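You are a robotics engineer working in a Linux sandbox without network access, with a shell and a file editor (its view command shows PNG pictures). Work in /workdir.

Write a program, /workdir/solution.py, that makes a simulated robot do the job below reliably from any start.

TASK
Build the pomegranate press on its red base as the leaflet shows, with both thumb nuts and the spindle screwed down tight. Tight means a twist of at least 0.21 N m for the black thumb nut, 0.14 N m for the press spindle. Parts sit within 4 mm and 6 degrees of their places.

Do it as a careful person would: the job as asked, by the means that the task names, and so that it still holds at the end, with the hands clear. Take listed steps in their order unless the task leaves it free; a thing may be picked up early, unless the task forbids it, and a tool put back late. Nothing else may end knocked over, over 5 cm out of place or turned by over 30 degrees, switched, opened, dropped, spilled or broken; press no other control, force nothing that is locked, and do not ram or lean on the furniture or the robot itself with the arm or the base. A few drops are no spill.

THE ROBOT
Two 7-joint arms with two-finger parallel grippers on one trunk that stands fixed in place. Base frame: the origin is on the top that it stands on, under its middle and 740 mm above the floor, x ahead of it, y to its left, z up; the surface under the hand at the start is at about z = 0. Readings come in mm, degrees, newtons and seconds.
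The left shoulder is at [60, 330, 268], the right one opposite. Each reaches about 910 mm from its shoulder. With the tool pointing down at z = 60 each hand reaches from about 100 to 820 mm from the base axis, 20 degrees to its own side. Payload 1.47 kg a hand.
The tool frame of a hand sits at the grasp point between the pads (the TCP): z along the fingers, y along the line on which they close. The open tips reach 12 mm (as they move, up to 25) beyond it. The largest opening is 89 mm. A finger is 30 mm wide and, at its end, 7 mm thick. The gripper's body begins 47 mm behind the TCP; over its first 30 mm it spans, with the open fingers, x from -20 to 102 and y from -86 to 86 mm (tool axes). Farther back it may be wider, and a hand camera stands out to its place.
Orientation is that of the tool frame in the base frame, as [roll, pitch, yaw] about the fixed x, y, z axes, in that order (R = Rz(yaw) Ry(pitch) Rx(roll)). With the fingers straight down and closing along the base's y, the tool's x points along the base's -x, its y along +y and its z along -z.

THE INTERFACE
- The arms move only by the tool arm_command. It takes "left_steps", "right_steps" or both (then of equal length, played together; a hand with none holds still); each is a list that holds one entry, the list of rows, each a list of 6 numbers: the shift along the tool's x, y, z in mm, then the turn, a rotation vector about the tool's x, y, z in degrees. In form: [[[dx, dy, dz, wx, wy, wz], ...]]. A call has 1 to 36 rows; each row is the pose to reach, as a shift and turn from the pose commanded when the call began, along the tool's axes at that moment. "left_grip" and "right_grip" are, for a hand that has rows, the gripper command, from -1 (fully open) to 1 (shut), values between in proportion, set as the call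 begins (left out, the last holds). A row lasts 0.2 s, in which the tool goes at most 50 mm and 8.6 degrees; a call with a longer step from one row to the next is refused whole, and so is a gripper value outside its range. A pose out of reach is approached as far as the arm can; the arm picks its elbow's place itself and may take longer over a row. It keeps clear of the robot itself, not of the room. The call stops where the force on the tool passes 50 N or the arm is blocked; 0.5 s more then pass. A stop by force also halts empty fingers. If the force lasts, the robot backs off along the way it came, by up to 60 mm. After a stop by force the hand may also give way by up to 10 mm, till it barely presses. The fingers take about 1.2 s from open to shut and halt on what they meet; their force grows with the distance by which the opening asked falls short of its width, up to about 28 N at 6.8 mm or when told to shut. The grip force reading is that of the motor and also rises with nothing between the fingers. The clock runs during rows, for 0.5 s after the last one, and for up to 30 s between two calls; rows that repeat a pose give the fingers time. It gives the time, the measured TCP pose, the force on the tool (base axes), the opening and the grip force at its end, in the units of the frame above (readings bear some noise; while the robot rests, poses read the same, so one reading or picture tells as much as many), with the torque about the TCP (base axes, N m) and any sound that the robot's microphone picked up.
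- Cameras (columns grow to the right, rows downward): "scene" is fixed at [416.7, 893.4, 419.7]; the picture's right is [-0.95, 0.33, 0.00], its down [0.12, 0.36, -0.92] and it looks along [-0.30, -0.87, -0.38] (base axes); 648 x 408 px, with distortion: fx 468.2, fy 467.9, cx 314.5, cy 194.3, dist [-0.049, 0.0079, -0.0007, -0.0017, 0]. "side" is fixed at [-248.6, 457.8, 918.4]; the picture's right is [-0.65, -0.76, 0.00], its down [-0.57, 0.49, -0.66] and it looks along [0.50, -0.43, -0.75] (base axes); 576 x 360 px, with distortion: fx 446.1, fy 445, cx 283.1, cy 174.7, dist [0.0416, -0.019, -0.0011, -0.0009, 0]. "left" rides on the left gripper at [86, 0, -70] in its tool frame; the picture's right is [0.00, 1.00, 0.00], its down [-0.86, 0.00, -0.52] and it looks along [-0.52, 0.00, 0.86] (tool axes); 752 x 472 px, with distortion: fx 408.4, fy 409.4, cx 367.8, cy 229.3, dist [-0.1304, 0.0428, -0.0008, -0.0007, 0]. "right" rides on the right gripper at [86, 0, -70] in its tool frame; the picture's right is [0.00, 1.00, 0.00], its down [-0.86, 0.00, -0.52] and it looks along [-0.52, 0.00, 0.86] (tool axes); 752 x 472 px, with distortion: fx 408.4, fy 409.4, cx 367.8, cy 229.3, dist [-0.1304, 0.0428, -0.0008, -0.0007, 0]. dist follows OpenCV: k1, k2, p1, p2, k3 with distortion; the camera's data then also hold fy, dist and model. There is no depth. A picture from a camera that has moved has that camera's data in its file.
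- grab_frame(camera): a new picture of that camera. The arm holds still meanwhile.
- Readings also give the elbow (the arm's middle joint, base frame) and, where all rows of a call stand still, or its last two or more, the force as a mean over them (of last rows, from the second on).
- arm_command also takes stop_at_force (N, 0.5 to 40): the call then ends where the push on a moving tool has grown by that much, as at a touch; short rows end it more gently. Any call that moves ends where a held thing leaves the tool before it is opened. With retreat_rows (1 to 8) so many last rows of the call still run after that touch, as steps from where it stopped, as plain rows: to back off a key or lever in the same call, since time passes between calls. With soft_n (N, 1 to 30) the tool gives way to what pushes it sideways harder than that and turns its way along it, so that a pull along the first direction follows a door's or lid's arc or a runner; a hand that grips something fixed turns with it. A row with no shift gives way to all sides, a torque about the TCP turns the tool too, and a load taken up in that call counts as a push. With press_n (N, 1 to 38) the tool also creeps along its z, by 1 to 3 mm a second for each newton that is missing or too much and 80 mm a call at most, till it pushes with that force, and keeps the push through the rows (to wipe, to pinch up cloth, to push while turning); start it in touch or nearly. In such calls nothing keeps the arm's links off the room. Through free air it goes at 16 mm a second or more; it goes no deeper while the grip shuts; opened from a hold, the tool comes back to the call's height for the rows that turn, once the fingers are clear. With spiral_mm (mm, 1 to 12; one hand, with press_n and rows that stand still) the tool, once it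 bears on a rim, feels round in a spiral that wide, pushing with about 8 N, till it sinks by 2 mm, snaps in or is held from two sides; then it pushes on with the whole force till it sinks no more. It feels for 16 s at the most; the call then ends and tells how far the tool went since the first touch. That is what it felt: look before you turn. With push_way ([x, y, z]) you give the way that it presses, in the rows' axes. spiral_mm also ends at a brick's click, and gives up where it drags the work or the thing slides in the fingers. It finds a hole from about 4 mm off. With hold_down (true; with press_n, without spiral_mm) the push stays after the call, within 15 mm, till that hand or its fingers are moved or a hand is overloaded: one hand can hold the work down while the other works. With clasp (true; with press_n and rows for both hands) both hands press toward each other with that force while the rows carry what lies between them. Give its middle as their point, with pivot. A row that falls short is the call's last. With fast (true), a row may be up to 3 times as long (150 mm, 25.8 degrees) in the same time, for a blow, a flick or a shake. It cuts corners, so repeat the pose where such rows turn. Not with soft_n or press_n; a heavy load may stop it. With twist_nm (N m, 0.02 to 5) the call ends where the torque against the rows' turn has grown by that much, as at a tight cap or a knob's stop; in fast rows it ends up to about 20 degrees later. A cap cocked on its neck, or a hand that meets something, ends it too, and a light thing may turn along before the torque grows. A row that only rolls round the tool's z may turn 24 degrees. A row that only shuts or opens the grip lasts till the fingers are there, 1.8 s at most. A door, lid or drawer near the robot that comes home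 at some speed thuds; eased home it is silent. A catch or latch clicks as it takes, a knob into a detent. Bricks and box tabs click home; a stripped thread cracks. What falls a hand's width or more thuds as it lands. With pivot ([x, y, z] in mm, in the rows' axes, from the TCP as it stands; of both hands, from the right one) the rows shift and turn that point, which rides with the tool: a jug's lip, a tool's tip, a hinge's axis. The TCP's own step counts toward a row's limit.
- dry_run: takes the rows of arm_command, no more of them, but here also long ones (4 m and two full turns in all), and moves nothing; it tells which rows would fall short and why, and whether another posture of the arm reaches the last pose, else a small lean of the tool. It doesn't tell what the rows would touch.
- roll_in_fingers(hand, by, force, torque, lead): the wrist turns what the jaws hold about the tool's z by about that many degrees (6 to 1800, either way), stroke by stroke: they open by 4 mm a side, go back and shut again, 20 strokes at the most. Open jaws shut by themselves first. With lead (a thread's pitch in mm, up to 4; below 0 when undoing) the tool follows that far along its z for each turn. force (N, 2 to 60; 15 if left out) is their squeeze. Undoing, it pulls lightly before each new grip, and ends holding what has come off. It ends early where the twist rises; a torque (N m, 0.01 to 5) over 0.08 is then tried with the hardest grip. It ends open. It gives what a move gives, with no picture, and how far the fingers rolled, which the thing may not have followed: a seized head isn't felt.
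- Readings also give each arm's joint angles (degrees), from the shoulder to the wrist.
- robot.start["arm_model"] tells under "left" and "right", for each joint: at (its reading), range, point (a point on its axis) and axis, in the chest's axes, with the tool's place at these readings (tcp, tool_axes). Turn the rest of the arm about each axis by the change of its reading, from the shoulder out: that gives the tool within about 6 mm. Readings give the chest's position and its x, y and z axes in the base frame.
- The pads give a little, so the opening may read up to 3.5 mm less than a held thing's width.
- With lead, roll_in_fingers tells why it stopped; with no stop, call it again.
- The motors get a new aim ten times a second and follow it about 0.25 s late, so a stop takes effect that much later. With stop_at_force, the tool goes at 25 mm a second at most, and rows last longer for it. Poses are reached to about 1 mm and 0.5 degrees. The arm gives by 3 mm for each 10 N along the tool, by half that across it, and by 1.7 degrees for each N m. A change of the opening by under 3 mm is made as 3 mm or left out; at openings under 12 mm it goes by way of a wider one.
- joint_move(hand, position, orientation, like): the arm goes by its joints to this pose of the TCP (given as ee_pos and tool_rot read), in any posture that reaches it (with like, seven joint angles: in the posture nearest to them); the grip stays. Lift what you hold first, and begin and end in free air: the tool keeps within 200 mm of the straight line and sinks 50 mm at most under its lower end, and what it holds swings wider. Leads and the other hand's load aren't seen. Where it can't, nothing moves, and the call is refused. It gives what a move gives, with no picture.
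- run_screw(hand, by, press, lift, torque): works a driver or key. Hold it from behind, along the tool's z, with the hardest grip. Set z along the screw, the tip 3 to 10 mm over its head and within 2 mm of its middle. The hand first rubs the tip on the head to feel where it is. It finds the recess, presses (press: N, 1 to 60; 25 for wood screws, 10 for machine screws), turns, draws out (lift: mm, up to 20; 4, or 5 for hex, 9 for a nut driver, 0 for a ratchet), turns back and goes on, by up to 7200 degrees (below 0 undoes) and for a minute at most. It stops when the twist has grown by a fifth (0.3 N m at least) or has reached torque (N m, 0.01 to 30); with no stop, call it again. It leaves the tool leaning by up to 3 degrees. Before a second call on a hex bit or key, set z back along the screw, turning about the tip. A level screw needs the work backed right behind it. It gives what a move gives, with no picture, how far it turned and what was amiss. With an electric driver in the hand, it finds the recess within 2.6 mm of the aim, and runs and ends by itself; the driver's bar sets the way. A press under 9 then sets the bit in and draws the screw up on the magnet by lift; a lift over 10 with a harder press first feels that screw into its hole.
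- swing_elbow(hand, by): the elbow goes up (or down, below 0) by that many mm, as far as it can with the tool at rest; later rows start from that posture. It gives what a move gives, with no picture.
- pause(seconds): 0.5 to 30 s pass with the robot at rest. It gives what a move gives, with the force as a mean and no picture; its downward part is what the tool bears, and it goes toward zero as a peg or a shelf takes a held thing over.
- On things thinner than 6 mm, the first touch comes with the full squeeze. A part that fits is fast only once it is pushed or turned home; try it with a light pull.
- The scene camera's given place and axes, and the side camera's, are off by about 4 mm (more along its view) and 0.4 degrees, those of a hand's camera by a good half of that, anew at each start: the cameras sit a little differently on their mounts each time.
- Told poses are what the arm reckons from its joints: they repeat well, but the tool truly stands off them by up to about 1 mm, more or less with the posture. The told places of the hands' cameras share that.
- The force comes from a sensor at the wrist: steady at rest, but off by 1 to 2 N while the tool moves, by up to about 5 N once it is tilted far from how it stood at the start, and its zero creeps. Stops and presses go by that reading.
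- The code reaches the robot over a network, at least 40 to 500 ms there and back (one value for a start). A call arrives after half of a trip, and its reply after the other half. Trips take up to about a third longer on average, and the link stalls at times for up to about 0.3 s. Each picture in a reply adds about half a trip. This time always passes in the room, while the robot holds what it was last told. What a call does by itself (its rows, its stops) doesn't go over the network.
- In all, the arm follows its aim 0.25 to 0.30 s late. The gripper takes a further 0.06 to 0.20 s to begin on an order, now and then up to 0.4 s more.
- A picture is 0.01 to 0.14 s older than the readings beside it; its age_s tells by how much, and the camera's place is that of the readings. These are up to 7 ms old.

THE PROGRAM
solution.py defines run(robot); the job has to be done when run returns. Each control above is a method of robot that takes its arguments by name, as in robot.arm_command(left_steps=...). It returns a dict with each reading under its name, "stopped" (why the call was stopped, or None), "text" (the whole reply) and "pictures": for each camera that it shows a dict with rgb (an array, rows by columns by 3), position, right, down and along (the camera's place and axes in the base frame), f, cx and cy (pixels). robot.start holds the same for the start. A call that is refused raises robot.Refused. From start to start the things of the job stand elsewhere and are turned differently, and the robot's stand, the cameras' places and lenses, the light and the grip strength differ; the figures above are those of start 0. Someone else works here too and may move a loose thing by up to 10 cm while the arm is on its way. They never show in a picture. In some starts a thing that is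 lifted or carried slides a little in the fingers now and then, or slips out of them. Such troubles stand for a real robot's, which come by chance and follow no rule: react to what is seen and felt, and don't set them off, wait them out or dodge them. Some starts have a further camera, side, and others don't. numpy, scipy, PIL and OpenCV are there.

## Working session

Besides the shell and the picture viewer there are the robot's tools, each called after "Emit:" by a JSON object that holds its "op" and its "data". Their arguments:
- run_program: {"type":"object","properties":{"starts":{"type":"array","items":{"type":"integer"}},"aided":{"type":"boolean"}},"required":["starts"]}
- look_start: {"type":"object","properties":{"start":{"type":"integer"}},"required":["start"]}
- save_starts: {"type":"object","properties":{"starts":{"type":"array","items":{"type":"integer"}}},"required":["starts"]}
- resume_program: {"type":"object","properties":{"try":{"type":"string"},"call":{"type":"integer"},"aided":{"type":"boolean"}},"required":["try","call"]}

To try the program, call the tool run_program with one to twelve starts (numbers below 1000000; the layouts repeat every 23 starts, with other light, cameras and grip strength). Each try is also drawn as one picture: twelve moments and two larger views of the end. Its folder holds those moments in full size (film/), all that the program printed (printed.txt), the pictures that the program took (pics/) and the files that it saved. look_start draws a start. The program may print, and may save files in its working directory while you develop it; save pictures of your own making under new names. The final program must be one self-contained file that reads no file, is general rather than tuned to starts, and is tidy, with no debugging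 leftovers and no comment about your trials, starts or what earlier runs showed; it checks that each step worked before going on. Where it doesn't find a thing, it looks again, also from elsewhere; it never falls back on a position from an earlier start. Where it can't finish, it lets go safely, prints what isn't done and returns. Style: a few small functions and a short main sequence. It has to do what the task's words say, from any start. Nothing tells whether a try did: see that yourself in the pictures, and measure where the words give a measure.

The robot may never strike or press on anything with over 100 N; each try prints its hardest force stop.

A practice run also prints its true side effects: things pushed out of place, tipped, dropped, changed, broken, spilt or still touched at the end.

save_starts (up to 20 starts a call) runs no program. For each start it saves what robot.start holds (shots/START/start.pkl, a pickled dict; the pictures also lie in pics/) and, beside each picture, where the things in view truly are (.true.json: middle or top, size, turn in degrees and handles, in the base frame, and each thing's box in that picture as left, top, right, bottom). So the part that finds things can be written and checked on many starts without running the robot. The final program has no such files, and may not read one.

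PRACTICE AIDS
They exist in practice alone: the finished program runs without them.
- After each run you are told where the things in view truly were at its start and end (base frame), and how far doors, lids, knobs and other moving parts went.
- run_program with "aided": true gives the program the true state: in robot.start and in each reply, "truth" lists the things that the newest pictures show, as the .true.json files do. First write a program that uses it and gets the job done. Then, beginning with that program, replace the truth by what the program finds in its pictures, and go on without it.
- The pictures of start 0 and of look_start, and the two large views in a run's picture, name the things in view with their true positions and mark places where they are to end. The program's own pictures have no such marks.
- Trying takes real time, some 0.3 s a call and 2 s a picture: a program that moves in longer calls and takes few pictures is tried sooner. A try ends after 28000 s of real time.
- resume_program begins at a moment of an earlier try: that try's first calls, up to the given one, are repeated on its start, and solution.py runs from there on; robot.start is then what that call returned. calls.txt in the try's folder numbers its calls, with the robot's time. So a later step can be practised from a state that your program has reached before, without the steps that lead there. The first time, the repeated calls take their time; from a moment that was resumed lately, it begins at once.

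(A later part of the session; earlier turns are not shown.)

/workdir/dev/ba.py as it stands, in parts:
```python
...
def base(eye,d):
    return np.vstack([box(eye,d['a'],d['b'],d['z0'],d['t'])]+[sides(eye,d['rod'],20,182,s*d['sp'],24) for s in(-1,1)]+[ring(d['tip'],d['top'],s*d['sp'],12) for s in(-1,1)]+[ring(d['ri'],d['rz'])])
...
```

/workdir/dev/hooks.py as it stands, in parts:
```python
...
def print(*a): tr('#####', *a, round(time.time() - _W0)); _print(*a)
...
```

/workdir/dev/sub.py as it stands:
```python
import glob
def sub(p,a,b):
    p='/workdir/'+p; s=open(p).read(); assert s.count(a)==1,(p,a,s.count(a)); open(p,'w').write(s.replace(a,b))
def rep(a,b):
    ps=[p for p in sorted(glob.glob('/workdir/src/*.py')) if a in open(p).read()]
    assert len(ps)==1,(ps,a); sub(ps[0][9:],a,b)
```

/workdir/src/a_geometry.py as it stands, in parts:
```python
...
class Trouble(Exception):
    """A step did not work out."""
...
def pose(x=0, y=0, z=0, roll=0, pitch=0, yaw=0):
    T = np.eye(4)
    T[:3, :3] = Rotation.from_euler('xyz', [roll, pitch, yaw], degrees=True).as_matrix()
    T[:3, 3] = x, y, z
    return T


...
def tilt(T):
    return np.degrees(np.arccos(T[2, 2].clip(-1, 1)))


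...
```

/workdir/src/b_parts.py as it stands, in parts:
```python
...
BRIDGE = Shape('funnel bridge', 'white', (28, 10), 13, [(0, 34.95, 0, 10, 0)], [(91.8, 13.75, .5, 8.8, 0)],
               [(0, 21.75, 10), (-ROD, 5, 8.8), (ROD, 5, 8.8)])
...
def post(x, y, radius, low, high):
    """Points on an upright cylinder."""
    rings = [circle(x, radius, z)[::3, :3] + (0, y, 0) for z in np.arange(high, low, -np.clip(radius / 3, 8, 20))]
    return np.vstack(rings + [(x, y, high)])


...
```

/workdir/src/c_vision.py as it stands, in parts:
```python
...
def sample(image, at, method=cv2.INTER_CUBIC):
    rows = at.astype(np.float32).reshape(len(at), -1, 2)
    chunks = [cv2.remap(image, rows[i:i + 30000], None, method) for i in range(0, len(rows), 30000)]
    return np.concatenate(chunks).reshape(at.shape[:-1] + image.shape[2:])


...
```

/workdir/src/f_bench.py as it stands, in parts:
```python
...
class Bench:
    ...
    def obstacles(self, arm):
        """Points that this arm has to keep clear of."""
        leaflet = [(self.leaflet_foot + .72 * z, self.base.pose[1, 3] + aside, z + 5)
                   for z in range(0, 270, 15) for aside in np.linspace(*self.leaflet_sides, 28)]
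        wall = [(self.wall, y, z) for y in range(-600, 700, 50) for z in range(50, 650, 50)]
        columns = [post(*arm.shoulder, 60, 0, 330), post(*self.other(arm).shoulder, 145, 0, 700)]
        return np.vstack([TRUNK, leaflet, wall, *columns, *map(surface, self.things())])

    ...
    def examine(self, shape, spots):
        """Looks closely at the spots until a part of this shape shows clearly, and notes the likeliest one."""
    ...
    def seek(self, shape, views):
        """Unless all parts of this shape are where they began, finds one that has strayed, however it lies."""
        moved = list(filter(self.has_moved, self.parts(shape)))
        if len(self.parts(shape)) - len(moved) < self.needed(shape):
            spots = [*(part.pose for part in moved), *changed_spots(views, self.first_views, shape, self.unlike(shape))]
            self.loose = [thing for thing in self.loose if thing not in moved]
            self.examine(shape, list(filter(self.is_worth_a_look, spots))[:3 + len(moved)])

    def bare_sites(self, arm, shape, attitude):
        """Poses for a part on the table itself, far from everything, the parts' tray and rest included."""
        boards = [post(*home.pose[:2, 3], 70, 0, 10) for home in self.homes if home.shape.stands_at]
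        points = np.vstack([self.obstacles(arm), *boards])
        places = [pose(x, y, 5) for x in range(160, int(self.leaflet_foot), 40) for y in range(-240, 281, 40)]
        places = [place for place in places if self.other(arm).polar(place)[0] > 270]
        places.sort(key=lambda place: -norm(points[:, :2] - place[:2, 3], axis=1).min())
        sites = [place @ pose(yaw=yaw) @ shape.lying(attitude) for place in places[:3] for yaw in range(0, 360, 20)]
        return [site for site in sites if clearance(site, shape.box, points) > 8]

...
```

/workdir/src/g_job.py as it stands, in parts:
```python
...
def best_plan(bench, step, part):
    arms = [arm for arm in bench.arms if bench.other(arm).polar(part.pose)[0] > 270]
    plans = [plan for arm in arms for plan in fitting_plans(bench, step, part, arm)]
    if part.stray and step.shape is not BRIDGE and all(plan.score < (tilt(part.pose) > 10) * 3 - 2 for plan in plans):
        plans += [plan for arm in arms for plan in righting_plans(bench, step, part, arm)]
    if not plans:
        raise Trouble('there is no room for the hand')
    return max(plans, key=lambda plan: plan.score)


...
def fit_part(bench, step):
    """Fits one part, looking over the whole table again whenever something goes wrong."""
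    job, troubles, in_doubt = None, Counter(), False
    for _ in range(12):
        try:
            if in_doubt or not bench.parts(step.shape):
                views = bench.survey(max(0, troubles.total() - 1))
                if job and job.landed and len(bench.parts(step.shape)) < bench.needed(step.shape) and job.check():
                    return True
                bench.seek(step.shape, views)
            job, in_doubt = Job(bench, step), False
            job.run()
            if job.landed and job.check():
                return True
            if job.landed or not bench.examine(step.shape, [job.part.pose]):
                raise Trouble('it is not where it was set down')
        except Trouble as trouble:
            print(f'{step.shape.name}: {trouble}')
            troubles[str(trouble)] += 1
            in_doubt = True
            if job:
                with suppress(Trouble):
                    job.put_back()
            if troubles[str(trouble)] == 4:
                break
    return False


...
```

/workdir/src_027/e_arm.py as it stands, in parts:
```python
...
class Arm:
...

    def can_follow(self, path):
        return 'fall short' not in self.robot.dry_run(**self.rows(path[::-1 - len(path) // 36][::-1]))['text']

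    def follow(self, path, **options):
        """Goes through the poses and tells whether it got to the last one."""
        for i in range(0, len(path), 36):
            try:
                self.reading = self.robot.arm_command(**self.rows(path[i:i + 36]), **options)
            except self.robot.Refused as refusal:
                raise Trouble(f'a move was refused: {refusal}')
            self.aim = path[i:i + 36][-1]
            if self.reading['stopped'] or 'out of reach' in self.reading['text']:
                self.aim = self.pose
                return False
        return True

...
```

```bash
cd /workdir; cat > tmp/ed5.py <<'E'
from sub import sub, rep
rep('''    rows = at.astype(np.float32).reshape(len(at), -1, 2)
''', '''    if not at.size:
        return np.zeros(at.shape[:-1] + image.shape[2:])
    rows = at.astype(np.float32).reshape(len(at), -1, 2)
''')
rep('''        boards = [post(*home.pose[:2, 3], 70, 0, 10) for home in self.homes if home.shape.stands_at]
        points = np.vstack([self.obstacles(arm), *boards])
''', '''        boards = [post(*home.pose[:2, 3], 70, 0, 10) for home in self.homes if home.shape.stands_at]
        points = np.vstack([self.obstacles(arm), post(*self.base.pose[:2, 3], 40, 0, 20), *boards])
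''')
rep('''            self.loose = [thing for thing in self.loose if thing not in moved]
            self.examine(shape, list(filter(self.is_worth_a_look, spots))[:3 + len(moved)])
''', '''            if not self.examine(shape, list(filter(self.is_worth_a_look, spots))[:3 + len(moved)]):
                self.loose = [thing for thing in self.loose if thing not in moved]
''')
rep('''    if part.stray and step.shape is not BRIDGE and all(plan.score < (tilt(part.pose) > 10) * 3 - 2 for plan in plans):
''', '''    good_enough = 1 if tilt(part.pose) > 10 else -2
    if part.stray and step.shape is not BRIDGE and all(plan.score < good_enough for plan in plans):
''')
rep('''    def can_follow(self, path):
        return 'fall short' not in self.robot.dry_run(**self.rows(path[::-1 - len(path) // 36][::-1]))['text']
''', '''    def call(self, control, **arguments):
        try:
            return control(**arguments)
        except self.robot.Refused as refusal:
            raise Trouble(f'a move was refused: {refusal}') from None

    def can_follow(self, path):
        outline = path[::-1 - len(path) // 36][::-1]
        return 'fall short' not in self.call(self.robot.dry_run, **self.rows(outline))['text']
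''')
rep('''            try:
                self.reading = self.robot.arm_command(**self.rows(path[i:i + 36]), **options)
            except self.robot.Refused as refusal:
                raise Trouble(f'a move was refused: {refusal}')
''', '''            self.reading = self.call(self.robot.arm_command, **self.rows(path[i:i + 36]), **options)
''')
rep('''        except Trouble as trouble:
            print(''', '''        except (Trouble, ValueError) as trouble:    # a fit that breaks down raises ValueError
            print(''')
E
PYTHONPATH=dev python3 tmp/ed5.py; awk 'length>120{print FILENAME": "FNR": "$0}' src/*.py
for d in runs/0{13,14,15,16,17,18,19,20,21,22,25,27}_*; do [ -f $d/trace.txt ] && awk -v d=$(basename $d) '/^==/{p=$2" "$3; n++} /DROP/{inj=1} /left the tool/{printf "%s job%d %s %s\n", d, n, p, $1}' $d/trace.txt; done; for d in runs/0{19,20,21,22,25}_*; do grep -H -E 'not in the fingers|slid|shifted|tipped' $d/printed.txt; done
```

```text
src/b_parts.py: 24: NUT = Shape('thumb nut', 'black', (8, 18), 0, [(0, 15.1, -1, 17.3, 3.2)], [], [(0, 13.1, 18), (0, 13.8, 0), (0, 4.7, 0)])
src/c_vision.py: 36:         return np.stack([self.lens['f'] * u + self.lens['cx'], self.lens['fy'] * v + self.lens['cy']], -1).clip(-1e4, 1e4)
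src/e_arm.py: 119:                 n = int(max(abs(bearing + turn) / 8, norm([radial, np.radians(bearing) * max(a[0], b[0]), up]) / 35)) + 1
016_start10 job12 thumb nut put_back<fit_part
016_start18 job7 plunger left swing<carry
017_start18 job1 juice beaker put_back<fit_part
017_start19 job3 juice beaker swing<put_back
017_start7 job5 drip spout swing<carry
019_start16 job10 brass spacer lift<run
019_start2 job5 drip spout swing<carry
019_start2 job13 thumb nut lift<run
019_start7 job15 crossbar left lift<run
021_start16 job1 funnel bridge enter<_run
021_start7 job1 crossbar left align<_run
027_start10 job1 juice beaker lift<lift
027_start10 job6 black spacer lift<lift
027_start10 job11 drip spout swing<put_back
027_start10 job14 drip spout swing<carry
027_start7 job5 funnel bridge lift<lift
027_start8 job1 juice beaker swing<carry
runs/019_start7/printed.txt:crossbar: it has slid in the fingers
runs/019_start7/printed.txt:spindle: it has slid in the fingers
runs/020_start7/printed.txt:    raise Trouble('it has slid in the fingers')
runs/020_start7/printed.txt:<run_path>.Trouble: it has slid in the fingers
runs/021_start16/printed.txt:    raise Trouble('it is not in the fingers')
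runs/021_start16/printed.txt:<run_path>.Trouble: it is not in the fingers
```

```bash
cd /workdir && ls && wc -l src/*.py && cat dev/build.sh && cat src/a_geometry.py src/b_parts.py src/c_vision.py
```

```text
__pycache__
dev
log.pkl
pics
runs
shots
solution.py
src
src_019
src_025
src_027
start0
tmp
trace.txt
  195 src/a_geometry.py
  141 src/b_parts.py
  137 src/c_vision.py
  191 src/d_search.py
  181 src/e_arm.py
  188 src/f_bench.py
  479 src/g_job.py
 1512 total
#!/bin/bash
cd /workdir; cat src/*.py > solution.py; [ "$1" = final ] || cat dev/hooks.py >> solution.py; python3 -m py_compile solution.py; wc -l solution.py
"""Builds the pomegranate press on its base, part by part, guided by the two hand cameras.

Lengths are in mm and angles in degrees. A pose is a 4 x 4 matrix in the robot's base frame.
A part's own frame lies in the middle of its underside, with x along its length and z up.
"""
from collections import Counter
from contextlib import suppress
from dataclasses import dataclass, field, replace
from functools import cached_property
from itertools import product

import cv2
import numpy as np
from numpy.linalg import inv, norm
from scipy.spatial.transform import Rotation


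class Trouble(Exception):
    """A step did not work out."""


# ---------------------------------------------------------------- poses

def pose(x=0, y=0, z=0, roll=0, pitch=0, yaw=0):
    T = np.eye(4)
    T[:3, :3] = Rotation.from_euler('xyz', [roll, pitch, yaw], degrees=True).as_matrix()
    T[:3, 3] = x, y, z
    return T


def from_row(row):
    """The pose given by a shift and a rotation vector."""
    T = pose(*row[:3])
    T[:3, :3] = Rotation.from_rotvec(row[3:], degrees=True).as_matrix()
    return T


def to_row(T):
    return np.r_[T[:3, 3], Rotation.from_matrix(T[:3, :3]).as_rotvec(degrees=True)]


def between(A, B, share):
    return A @ from_row(share * to_row(inv(A) @ B))


def apply(T, points):
    return points @ T[:3, :3].T + T[:3, 3]


def wrap(angle):
    return (angle + 180) % 360 - 180


def heading(T):
    return np.degrees(np.arctan2(-T[0, 1], T[1, 1]))


def tilt(T):
    return np.degrees(np.arccos(T[2, 2].clip(-1, 1)))


def is_level(T):
    """Whether a thing stands on one end or lies flat on its side."""
    return abs(wrap(4 * tilt(T))) < 2


def direction(angle):
    return np.array([np.cos(np.radians(angle)), np.sin(np.radians(angle))])


def apart(A, B):
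    """The distance between two poses as seen from above."""
    return norm(A[:2, 3] - B[:2, 3])


def raised(T, by):
    return pose(z=by) @ T


def at_height(T, z):
    return raised(T, z - T[2, 3])


def pointing_down(x, y, z, yaw, lean=0):
    """A hand pose; a lean of 25 makes its camera look straight down."""
    return pose(x, y, z, 0, lean, yaw) @ pose(pitch=180)


# ---------------------------------------------------------------- shapes

def circle(x, radius, z):
    """Edge points, each as a place and a direction."""
    a = np.linspace(0, 2 * np.pi, int(16 + 2 * radius), endpoint=False)
    return np.c_[x + radius * np.cos(a), radius * np.sin(a), z + 0 * a, -np.sin(a), np.cos(a), 0 * a]


def segment(start, end, spacing=2.5):
    way = np.subtract(end, start)
    n = int(norm(way) / spacing) + 1
    return np.c_[start + np.outer((np.arange(n) + .5) / n, way), np.tile(way / norm(way), (n, 1))]


def rectangle(a, b, z):
    corners = [(a, b, z), (-a, b, z), (-a, -b, z), (a, -b, z)]
    return np.vstack([segment(corners[i - 1], corners[i]) for i in range(4)])


def rounded(edges, eye, middle, rounding):
    """Grows a solid's top and bottom edges by their rounding; rounded ones show only in its silhouette."""
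    outward = np.cross(edges[:, 3:], eye - edges[:, :3])
    outward *= (np.sign((outward * np.cross(edges[:, 3:], (0, 0, 1))).sum(1)) / norm(outward, axis=1))[:, None]
    edges[:, :3] += rounding * outward
    return edges[rounding * outward[:, 2] * (edges[:, 2] - middle) >= 0]


def flanks(eye, x, radius, low, high):
    """The two straight sides of an upright cylinder as seen from the eye."""
    toward = np.arctan2(eye[1], eye[0] - x)
    spread = np.arccos(radius / max(radius, np.hypot(eye[1], eye[0] - x)))
    feet = [(x + radius * np.cos(a), radius * np.sin(a)) for a in (toward - spread, toward + spread)]
    return np.vstack([segment((*foot, low), (*foot, high)) for foot in feet])


def sight_lines(points, eye, reach):
    """Samples on the way from each point to the eye, closer together near the point."""
    way = eye - points
    share = np.linspace(0, 1, 60) ** 2 * reach / norm(way, axis=1)[:, None]
    return points[:, None] + way[:, None] * np.minimum(share, 1)[..., None]


@dataclass(eq=False)
class Shape:
    name: str
    colour: str
    patch: tuple                                    # radius and height of a ring that shows this colour
    stands_at: float                                # height of its underside at the start
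    cylinders: list = field(default_factory=list)   # x, radius, low, high, rounding
    slabs: list = field(default_factory=list)       # half length, half width, low, high, rounding
    rims: list = field(default_factory=list)        # x, radius, z
    bore: float = 0                                 # the inner radius of a cup whose floor can be seen
    sides: str = ''                                 # the colour of its sides, where that is another

    @property
    def height(self):
        return max(solid[3] for solid in self.cylinders + self.slabs)

    @property
    def flip(self):
        return pose(z=self.height, pitch=180)

    @cached_property
    def corners(self):
        """Points on all its top and bottom edges."""
        edges = [circle(x, radius, z) for x, radius, *ends, _ in self.cylinders for z in ends]
        return np.vstack(edges + [rectangle(a, b, z) for a, b, *ends, _ in self.slabs for z in ends])[:, :3]

    @cached_property
    def box(self):
        """The low and high ends of its x, y and z."""
        return np.column_stack([self.corners.min(0), self.corners.max(0)]).reshape(1, 6)

    def lying(self, attitude):
        """The pose in which it rests on the table in this attitude, with its middle over the origin."""
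        T = attitude @ pose(z=-self.height / 2)
        return raised(T, -apply(T, self.corners)[:, 2].min())

    def contains(self, points, skin=.2):
        x, y, z = np.moveaxis(points, -1, 0)
        inside = np.zeros(x.shape, bool)
        for at, radius, low, high, r in self.cylinders:
            inside |= np.max([np.hypot(x - at, y) - radius, low - z, z - high], 0) < -skin - .3 * r
        for a, b, low, high, r in self.slabs:
            inside |= np.max([abs(x) - a, abs(y) - b, low - z, z - high], 0) < -skin - .3 * r
        return inside

    def outline(self, eye):
        """The edge points that face the eye, which is given in the shape's own frame."""
        edges = [circle(x, radius, z) for x, radius, z in self.rims
                 if (eye[2] - z if z else -eye[2]) > norm(eye[:2] - (x, 0)) / 8]
        for x, radius, low, high, r in self.cylinders:
            edges += [rounded(circle(x, radius - r, z), eye, (low + high) / 2, r) for z in (low + r, high - r)]
            edges += [flanks(eye, x, radius, low + r, high - r)]
        for a, b, low, high, r in self.slabs:
            edges += [rounded(rectangle(a - r, b - r, z), eye, (low + high) / 2, r) for z in (low + r, high - r)]
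            if abs(eye[2]) < norm(eye[:2]) / 2.5:
                edges += [segment((x, y, low + r), (x, y, high - r), 1.5) for x in (-a, a) for y in (r - b, b - r)]
        edges = np.vstack(edges)
        edges = edges[~self.contains(sight_lines(edges[:, :3], eye, 70)).any(1)]
        return np.vstack([edges, self.floor(eye)]) if self.bore else edges

    def floor(self, eye):
        """The edge points of a cup's floor that show through its mouth."""
        edges = circle(0, self.bore, 1)
        at_mouth = edges[:, :2] + (eye[:2] - edges[:, :2]) * self.height / max(eye[2], self.height)
        return edges[(norm(at_mouth, axis=1) < self.bore - 1) & (eye[2] > self.height)]


# Ranges of redness, blueness and lightness, as logarithms relative to the table's wood.
COLOURS = {'red': ((0, .15, -3), (3, .7, 1)), 'brass': ((-.4, -3, -2), (.4, -.2, 2)),
           'black': ((-.45, .17, -2), (-.08, .55, -.15)), 'grey': ((-.45, .15, -1.6), (-.08, .55, .3)),
           'white': ((-.45, .15, -.6), (-.08, .55, 2)), 'brown': ((-.12, .05, -1.5), (.3, .35, -.1)),
           'steel': ((-.45, .12, -2), (-.05, .55, 2))}

ROD, ROD_TOP = 78, 194
BASE = Shape('base', 'red', (44, 20), 0, [(x, 3.85, 20, 191, .1) for x in (-ROD, ROD)], [(105, 57.5, 0, 20, 3)],
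             [(x, 3, ROD_TOP) for x in (-ROD, ROD)])
ROD_END = Shape('rod', 'grey', (2, ROD_TOP), 0, [(0, 3.85, 165, 191, .1)], [], [(0, 3, ROD_TOP)])
BEAKER = Shape('juice beaker', 'grey', (15, 52), 0, [(0, 27.9, 1.6, 52, 0)], [], [(0, 26.4, 52)], 26.4, 'steel')
BLACK = Shape('black spacer', 'black', (7, 66), 9, [(0, 10.85, 0, 65.8, .2)], [], [(0, 4.5, 66)])
BRASS = Shape('brass spacer', 'brass', (6.2, 78), 9, [(0, 7.9, 0, 78, 0)], [], [(0, 4.45, 78)])
BRIDGE = Shape('funnel bridge', 'white', (28, 10), 13, [(0, 34.95, 0, 10, 0)], [(91.8, 13.75, .5, 8.8, 0)],
               [(0, 21.75, 10), (-ROD, 5, 8.8), (ROD, 5, 8.8)])
SPOUT = Shape('drip spout', 'white', (15, 44), 12, [(0, 29.9, 27, 44, 0), (0, 20.8, 15, 27, 0), (0, 5.2, 0, 15, 0)], [],
              [(0, 27.75, 44), (0, 3.9, 0)])
BASKET = Shape('seed basket', 'red', (15, 50), 0, [(0, 25.85, 1.6, 50, 0)], [], [(0, 24.2, 50)], sides='steel')
PLUNGER = Shape('plunger', 'brown', (11, 34), 0, [(0, 22.4, 1.6, 7, 0), (0, 12.35, 7, 34, 0)], [], [(0, 9.3, 34)])
CROSSBAR = Shape('crossbar', 'brass', (9, 14.5), 14, [], [(91.9, 13.9, 0, 14, 0)],
                 [(0, 12.45, 14.5), (0, 5.55, 14.5), *product((-ROD, ROD), [4.85], (0, 14))], sides='red')
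NUT = Shape('thumb nut', 'black', (8, 18), 0, [(0, 15.1, -1, 17.3, 3.2)], [], [(0, 13.1, 18), (0, 13.8, 0), (0, 4.7, 0)])
SPINDLE = Shape('spindle', 'black', (4, 67), 12, [(0, 4.95, 1, 29, 1.4), (0, 10.45, 27, 32, 0), (0, 6.95, 34, 49, 0)],
                [(27.8, 7.83, 49, 66.75, 3.8)])
CROWN = Shape('mill crown', 'white', (15, 50), 0, [(0, 27, 0, 50, 3)], [], [(0, 3.5, 50)])
BARS = (BRIDGE, CROSSBAR)
REVERSIBLE = (BLACK, BRASS, BRIDGE)


@dataclass(eq=False)
class Thing:
    shape: Shape
    pose: np.ndarray
    stray: bool = False             # whether it had to be searched for

    @property
    def middle(self):
        return self.pose @ pose(z=self.shape.height / 2)


@dataclass(eq=False)
class Step:
    shape: Shape
    along: float                    # its place along the base
    entry: float                    # height of its underside as it meets what it goes onto or into
    seat: float                     # height of its underside in the end
    grip_height: float
    width: float
    onto: Shape = None              # what it is centred on by sight, unless it hides that from the camera
    leans: tuple = (0, -15, -30)    # leans of the hand to choose from
    yaws: tuple = ()                # turns of the hand on the part to choose from; any if empty
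    shifts: tuple = (0,)            # places along the part to choose from for the grip
    play: float = 16                # how much wider than the part the fingers open for it
    pitch: float = 0                # of its thread
    torque: float = 0               # N m

    @property
    def rest(self):
        """The height of its underside when it has been set down, before any turning."""
        return self.seat + self.pitch * THREAD_TURN / 360


THREAD_TURN = 2100                  # about how far the nuts and the spindle turn from first touch to tight
BAR_LEANS = (0, -6, -12, -18)
RING_YAWS = tuple(end + side * off for end in (0, 180) for side in (-1, 1) for off in (20, 25, 30, 35))
STEPS = [
    Step(BEAKER, 0, 30, 20, 36, 56, BASE),
    *(Step(BLACK, x, ROD_TOP, 20, 54, 22, ROD_END, leans=(-38,)) for x in (-ROD, ROD)),
    Step(BRIDGE, 0, ROD_TOP, 85, 7, 70, BASE, leans=BAR_LEANS, yaws=RING_YAWS),
    Step(SPOUT, 0, 95, 69, 40, 60, BRIDGE),
    Step(BASKET, 0, 113, 99, 36, 52, SPOUT),
    Step(PLUNGER, 0, 149, 131, 31.5, 25, BASKET),
    *(Step(BRASS, x, ROD_TOP, 94, 66, 16, ROD_END) for x in (-ROD, ROD)),
    Step(CROSSBAR, 0, ROD_TOP, 172, 8, 28, leans=BAR_LEANS, yaws=(0, 180), shifts=(0, -20, 20, -36, 36), play=8),
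    *(Step(NUT, x, ROD_TOP, 186, 14, 30, ROD_END, leans=(0, -6), pitch=1.25, torque=.38) for x in (-ROD, ROD)),
    Step(SPINDLE, 0, 186.5, 159, 59, 56, CROSSBAR, leans=(0, -6), yaws=(90, 270), pitch=1.5, torque=.32),
]


# ---------------------------------------------------------------- the gripper

CAMERA = pose(86, 0, -70, pitch=-31.13) @ pose(yaw=90)
WRIST = pose(z=-270)


def fingertip(opening):
    """How far the fingertips reach beyond the TCP."""
    return np.sqrt(55 ** 2 - (opening / 2 - 9) ** 2) - 30


def finger_boxes(opening):
    """Boxes in the tool frame, each as the low and high ends of x, y and z."""
    a, t = opening / 2, fingertip(opening)
    one = np.array([(-15, 15, a, a + 7, t - 11, t), (-15, 15, a, a + 14, t - 40, t - 11),
                    (-15, 15, a, a + 26, t - 60, t - 35), (-15, 15, 0, .8 * a + 53, t - 85, t - 60)])
    return np.vstack([one, one[:, [0, 1, 3, 2, 4, 5]] * [1, 1, -1, -1, 1, 1]])


def finger_edges(opening):
    t, edges = fingertip(opening), []
    for side in (-1, 1):
        pad, back, knuckle = (side * (opening / 2 + d) for d in (.16, 7.05, 13.83))
        edges += [segment((15.39, pad + 2.5 * side, t - 1.67), (15.39, back - .7 * side, t - 1.67), .8),
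                  segment((12, pad, t - .52), (-11, pad, t - .52), 1.5),
                  segment((15.39, back, t - 3), (15.39, back, t - 16), 1.1),
                  segment((-15.08, pad, t - 4), (-15.08, pad, t - 32), 1.8),
                  segment((7.61, knuckle, t - 16), (7.61, knuckle, t - 32), 1.6)]
    return np.vstack(edges)


def pads(opening):
    """The middle of the gripping faces, in the tool frame."""
    return pose(z=fingertip(opening) - 10)


def hand_boxes(opening):
    body = [(-21, 30, -50, 50, -82, -47), (-37, 37, -50, 50, -150, -82), (-56, -33, -16, 16, -118, -82),
            (74, 110, -16, 16, -101, -65), (30, 92, -10, 10, -117, -101), (-45, 45, -45, 45, -310, -150)]
    return np.vstack([finger_boxes(opening), body])


def post(x, y, radius, low, high):
    """Points on an upright cylinder."""
    rings = [circle(x, radius, z)[::3, :3] + (0, y, 0) for z in np.arange(high, low, -np.clip(radius / 3, 8, 20))]
    return np.vstack(rings + [(x, y, high)])


def surface(thing):
    posts = [post(x, 0, radius, low, high) for x, radius, low, high, _ in thing.shape.cylinders]
    slabs = [rectangle(a, b, high)[::3, :3] for a, b, _, high, _ in thing.shape.slabs]
    return apply(thing.pose, np.vstack(posts + slabs))


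def clearance(T, boxes, obstacles):
    """The distance from boxes at pose T to the nearest obstacle point, up to 20 mm; below 0 if they overlap."""
    points = apply(inv(T), obstacles)
    points = points[((points > boxes[:, ::2].min(0) - 20) & (points < boxes[:, 1::2].max(0) + 20)).all(1), None]
    outside = np.maximum(boxes[:, ::2] - points, points - boxes[:, 1::2])
    return (norm(outside.clip(0), axis=2) + outside.max(2).clip(None, 0)).min(initial=20)


# ---------------------------------------------------------------- vision

SEEN = .38      # the share of a thing's edges that must show for it to count as there
SURE = .52      # the same where it may lie anyhow
CELL = 1.25
TABLE_X, TABLE_Y = np.arange(-80, 620, CELL), np.arange(-520, 640, CELL)


def carried(T, edges):
    return np.c_[apply(T, edges[:, :3]), edges[:, 3:] @ T[:3, :3].T]


class View:
    """A picture from a hand camera."""

    def __init__(self, picture, hand, mount, opening):
        self.lens, self.hand, self.wood = picture, hand, None
        self.camera = hand @ mount
        self.eye = self.camera[:3, 3]
        self.image = cv2.GaussianBlur(picture['rgb'].astype(np.float32), (0, 0), .7)
        self.free = np.pad(np.ones(np.subtract(self.image.shape[:2], 8), np.uint8), 4)
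        for box in finger_boxes(opening) if opening else ():
            corners = np.array(np.meshgrid(*box.reshape(3, 2))).reshape(3, -1).T
            cv2.fillConvexPoly(self.free, cv2.convexHull(self.pixels(apply(hand, corners)).astype(np.int32)), 0)

    def pixels(self, points):
        local = apply(inv(self.camera), points)
        x, y = np.moveaxis(local[..., :2] / np.maximum(local[..., 2:], 1), -1, 0)
        k1, k2, p1, p2, k3 = self.lens['dist']
        r = np.minimum(x * x + y * y, 3)
        bend = 1 + r * (k1 + r * (k2 + r * k3))
        u = x * bend + 2 * p1 * x * y + p2 * (r + 2 * x * x)
        v = y * bend + 2 * p2 * x * y + p1 * (r + 2 * y * y)
        return np.stack([self.lens['f'] * u + self.lens['cx'], self.lens['fy'] * v + self.lens['cy']], -1).clip(-1e4, 1e4)

    def edge_pixels(self, edges):
        """Where edge points show in the picture, and the way across the edge there."""
        at = self.pixels(edges[..., :3])
        across = (self.pixels(edges[..., :3] + .1 * edges[..., 3:]) - at)[..., ::-1] * (1, -1)
        return at, across / (norm(across, axis=-1, keepdims=True) + 1e-9)

    def shows(self, points):
        return sample(self.free, self.pixels(points), cv2.INTER_NEAREST) > 0

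    def table_colour(self):
        points = np.mgrid[100:420:8, -400:450:8, 0:1].reshape(3, -1).T
        return np.median(sample(self.image, self.pixels(points[self.shows(points)])), 0) + 2

    def tones(self, image):
        """Redness, blueness and lightness of colours from this picture."""
        return cv2.transform(cv2.log((image + 2) / self.wood), np.array([(1., -1, 0), (0, -1, 1), (0, 1, 0)]))

    def tones_at(self, points, hiding=()):
        """The tones where these points show; NaN where they are out of view or one of the things shows."""
        at, free = self.pixels(points), self.free.copy()
        for thing in hiding:
            cv2.fillConvexPoly(free, cv2.convexHull(self.pixels(apply(thing.pose, thing.shape.corners)).astype(int)), 0)
        tones = self.tones(sample(cv2.GaussianBlur(self.image, (0, 0), 2), at, cv2.INTER_LINEAR))
        return np.where(sample(free, at, cv2.INTER_NEAREST)[..., None], tones, np.nan)

    def nearest_edges(self, at, across, reach):
        """For each pixel, the offset of the best edge across it, and how distinct that edge is (0 to 1)."""
        steps = np.arange(-reach - 1, reach + 1.01, .25)
        line = at[:, None] + steps[:, None] * across[:, None]
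        along = across[:, None, ::-1] * (1, -1)
        before, middle, after = (sample(self.image, line + k * along) for k in (-1, 0, 1))
        profile = (before + middle + after) / 3
        slope = norm(profile[:, 4:] - profile[:, :-4], axis=2)
        peak = (slope[:, 1:-1] >= slope[:, 2:]) & (slope[:, 1:-1] > slope[:, :-2])
        k = np.argmax(peak * slope[:, 1:-1] * np.exp(-(steps[3:-3] / reach) ** 2), 1)
        i = np.arange(len(k))
        left, top, right = slope[i, k], slope[i, k + 1], slope[i, k + 2]
        offset = steps[k + 3] + .125 * (left - right) / np.minimum(left - 2 * top + right, -1e-6)
        askew = norm((after - before)[i, k + 3], axis=1)
        return offset.clip(-reach, reach), peak[i, k] * top ** 2 / (top ** 2 + askew ** 2 + 16)


def sample(image, at, method=cv2.INTER_CUBIC):
    if not at.size:
        return np.zeros(at.shape[:-1] + image.shape[2:])
    rows = at.astype(np.float32).reshape(len(at), -1, 2)
    chunks = [cv2.remap(image, rows[i:i + 30000], None, method) for i in range(0, len(rows), 30000)]
    return np.concatenate(chunks).reshape(at.shape[:-1] + image.shape[2:])


def has_colour(tones, colour):
    low, high = COLOURS[colour]
    return ((low <= tones) & (tones <= high)).all(-1)


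def seen_edges(view, shape, T, others=()):
    """The edges of a shape at pose T that neither the fingers nor the other things hide."""
    edges = shape.outline(apply(inv(T), view.eye))
    points = apply(T, edges[:, :3])
    seen = view.shows(points)
    lines = sight_lines(points, view.eye, 300)
    for other in others:
        seen &= ~other.shape.contains(apply(inv(other.pose), lines), -.5).any(1)
    return edges[seen]


def fit(views, edges_of, guess, spread, reaches):
    """Moves a pose until its edges lie on those in the pictures.

    spread tells how far the guess may be off, as a shift and turn along its own axes.
    Returns the pose and the share of the edges that the pictures bear out.
    """
    T, prior = guess, np.diag(1 / np.square(spread))
    for reach in reaches:
        found = []
        for view in views:
            edges = edges_of(view, T)
            if len(edges):
                at, across = view.edge_pixels(carried(T, edges))
                slopes = [((view.pixels(apply(T @ from_row(d / 1000), edges[:, :3])) - at) * across).sum(1) * 1000
                          for d in np.eye(6)]
                found.append(np.column_stack([*view.nearest_edges(at, across, reach), *slopes]))
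        if sum(map(len, found)) < 15:
            return guess, 0
        found = np.vstack(found)
        offset, strength, J, step = found[:, 0], found[:, 1], found[:, 2:], np.zeros(6)
        for _ in range(6):
            weight = strength / (1 + ((offset - J @ step) * 4 / reach) ** 2)
            step = np.linalg.solve(J.T @ (J * weight[:, None]) + prior,
                                   J.T @ (weight * offset) - prior @ to_row(inv(guess) @ T))
        T = T @ from_row(step)
    return T, np.mean(strength * (abs(offset - J @ step) < 1.2))


def camera_mount(picture, opening):
    """The camera's true place on the hand, from where the open fingers show."""
    view = View(picture, np.eye(4), CAMERA, 0)
    edges = carried(inv(CAMERA), finger_edges(opening))
    T, _ = fit([view], lambda *_: edges, CAMERA, (3, 3, 3, .3, .3, .3), (25, 20, 12, 8, 4, 2, 2))
    return CAMERA @ inv(T) @ CAMERA
```

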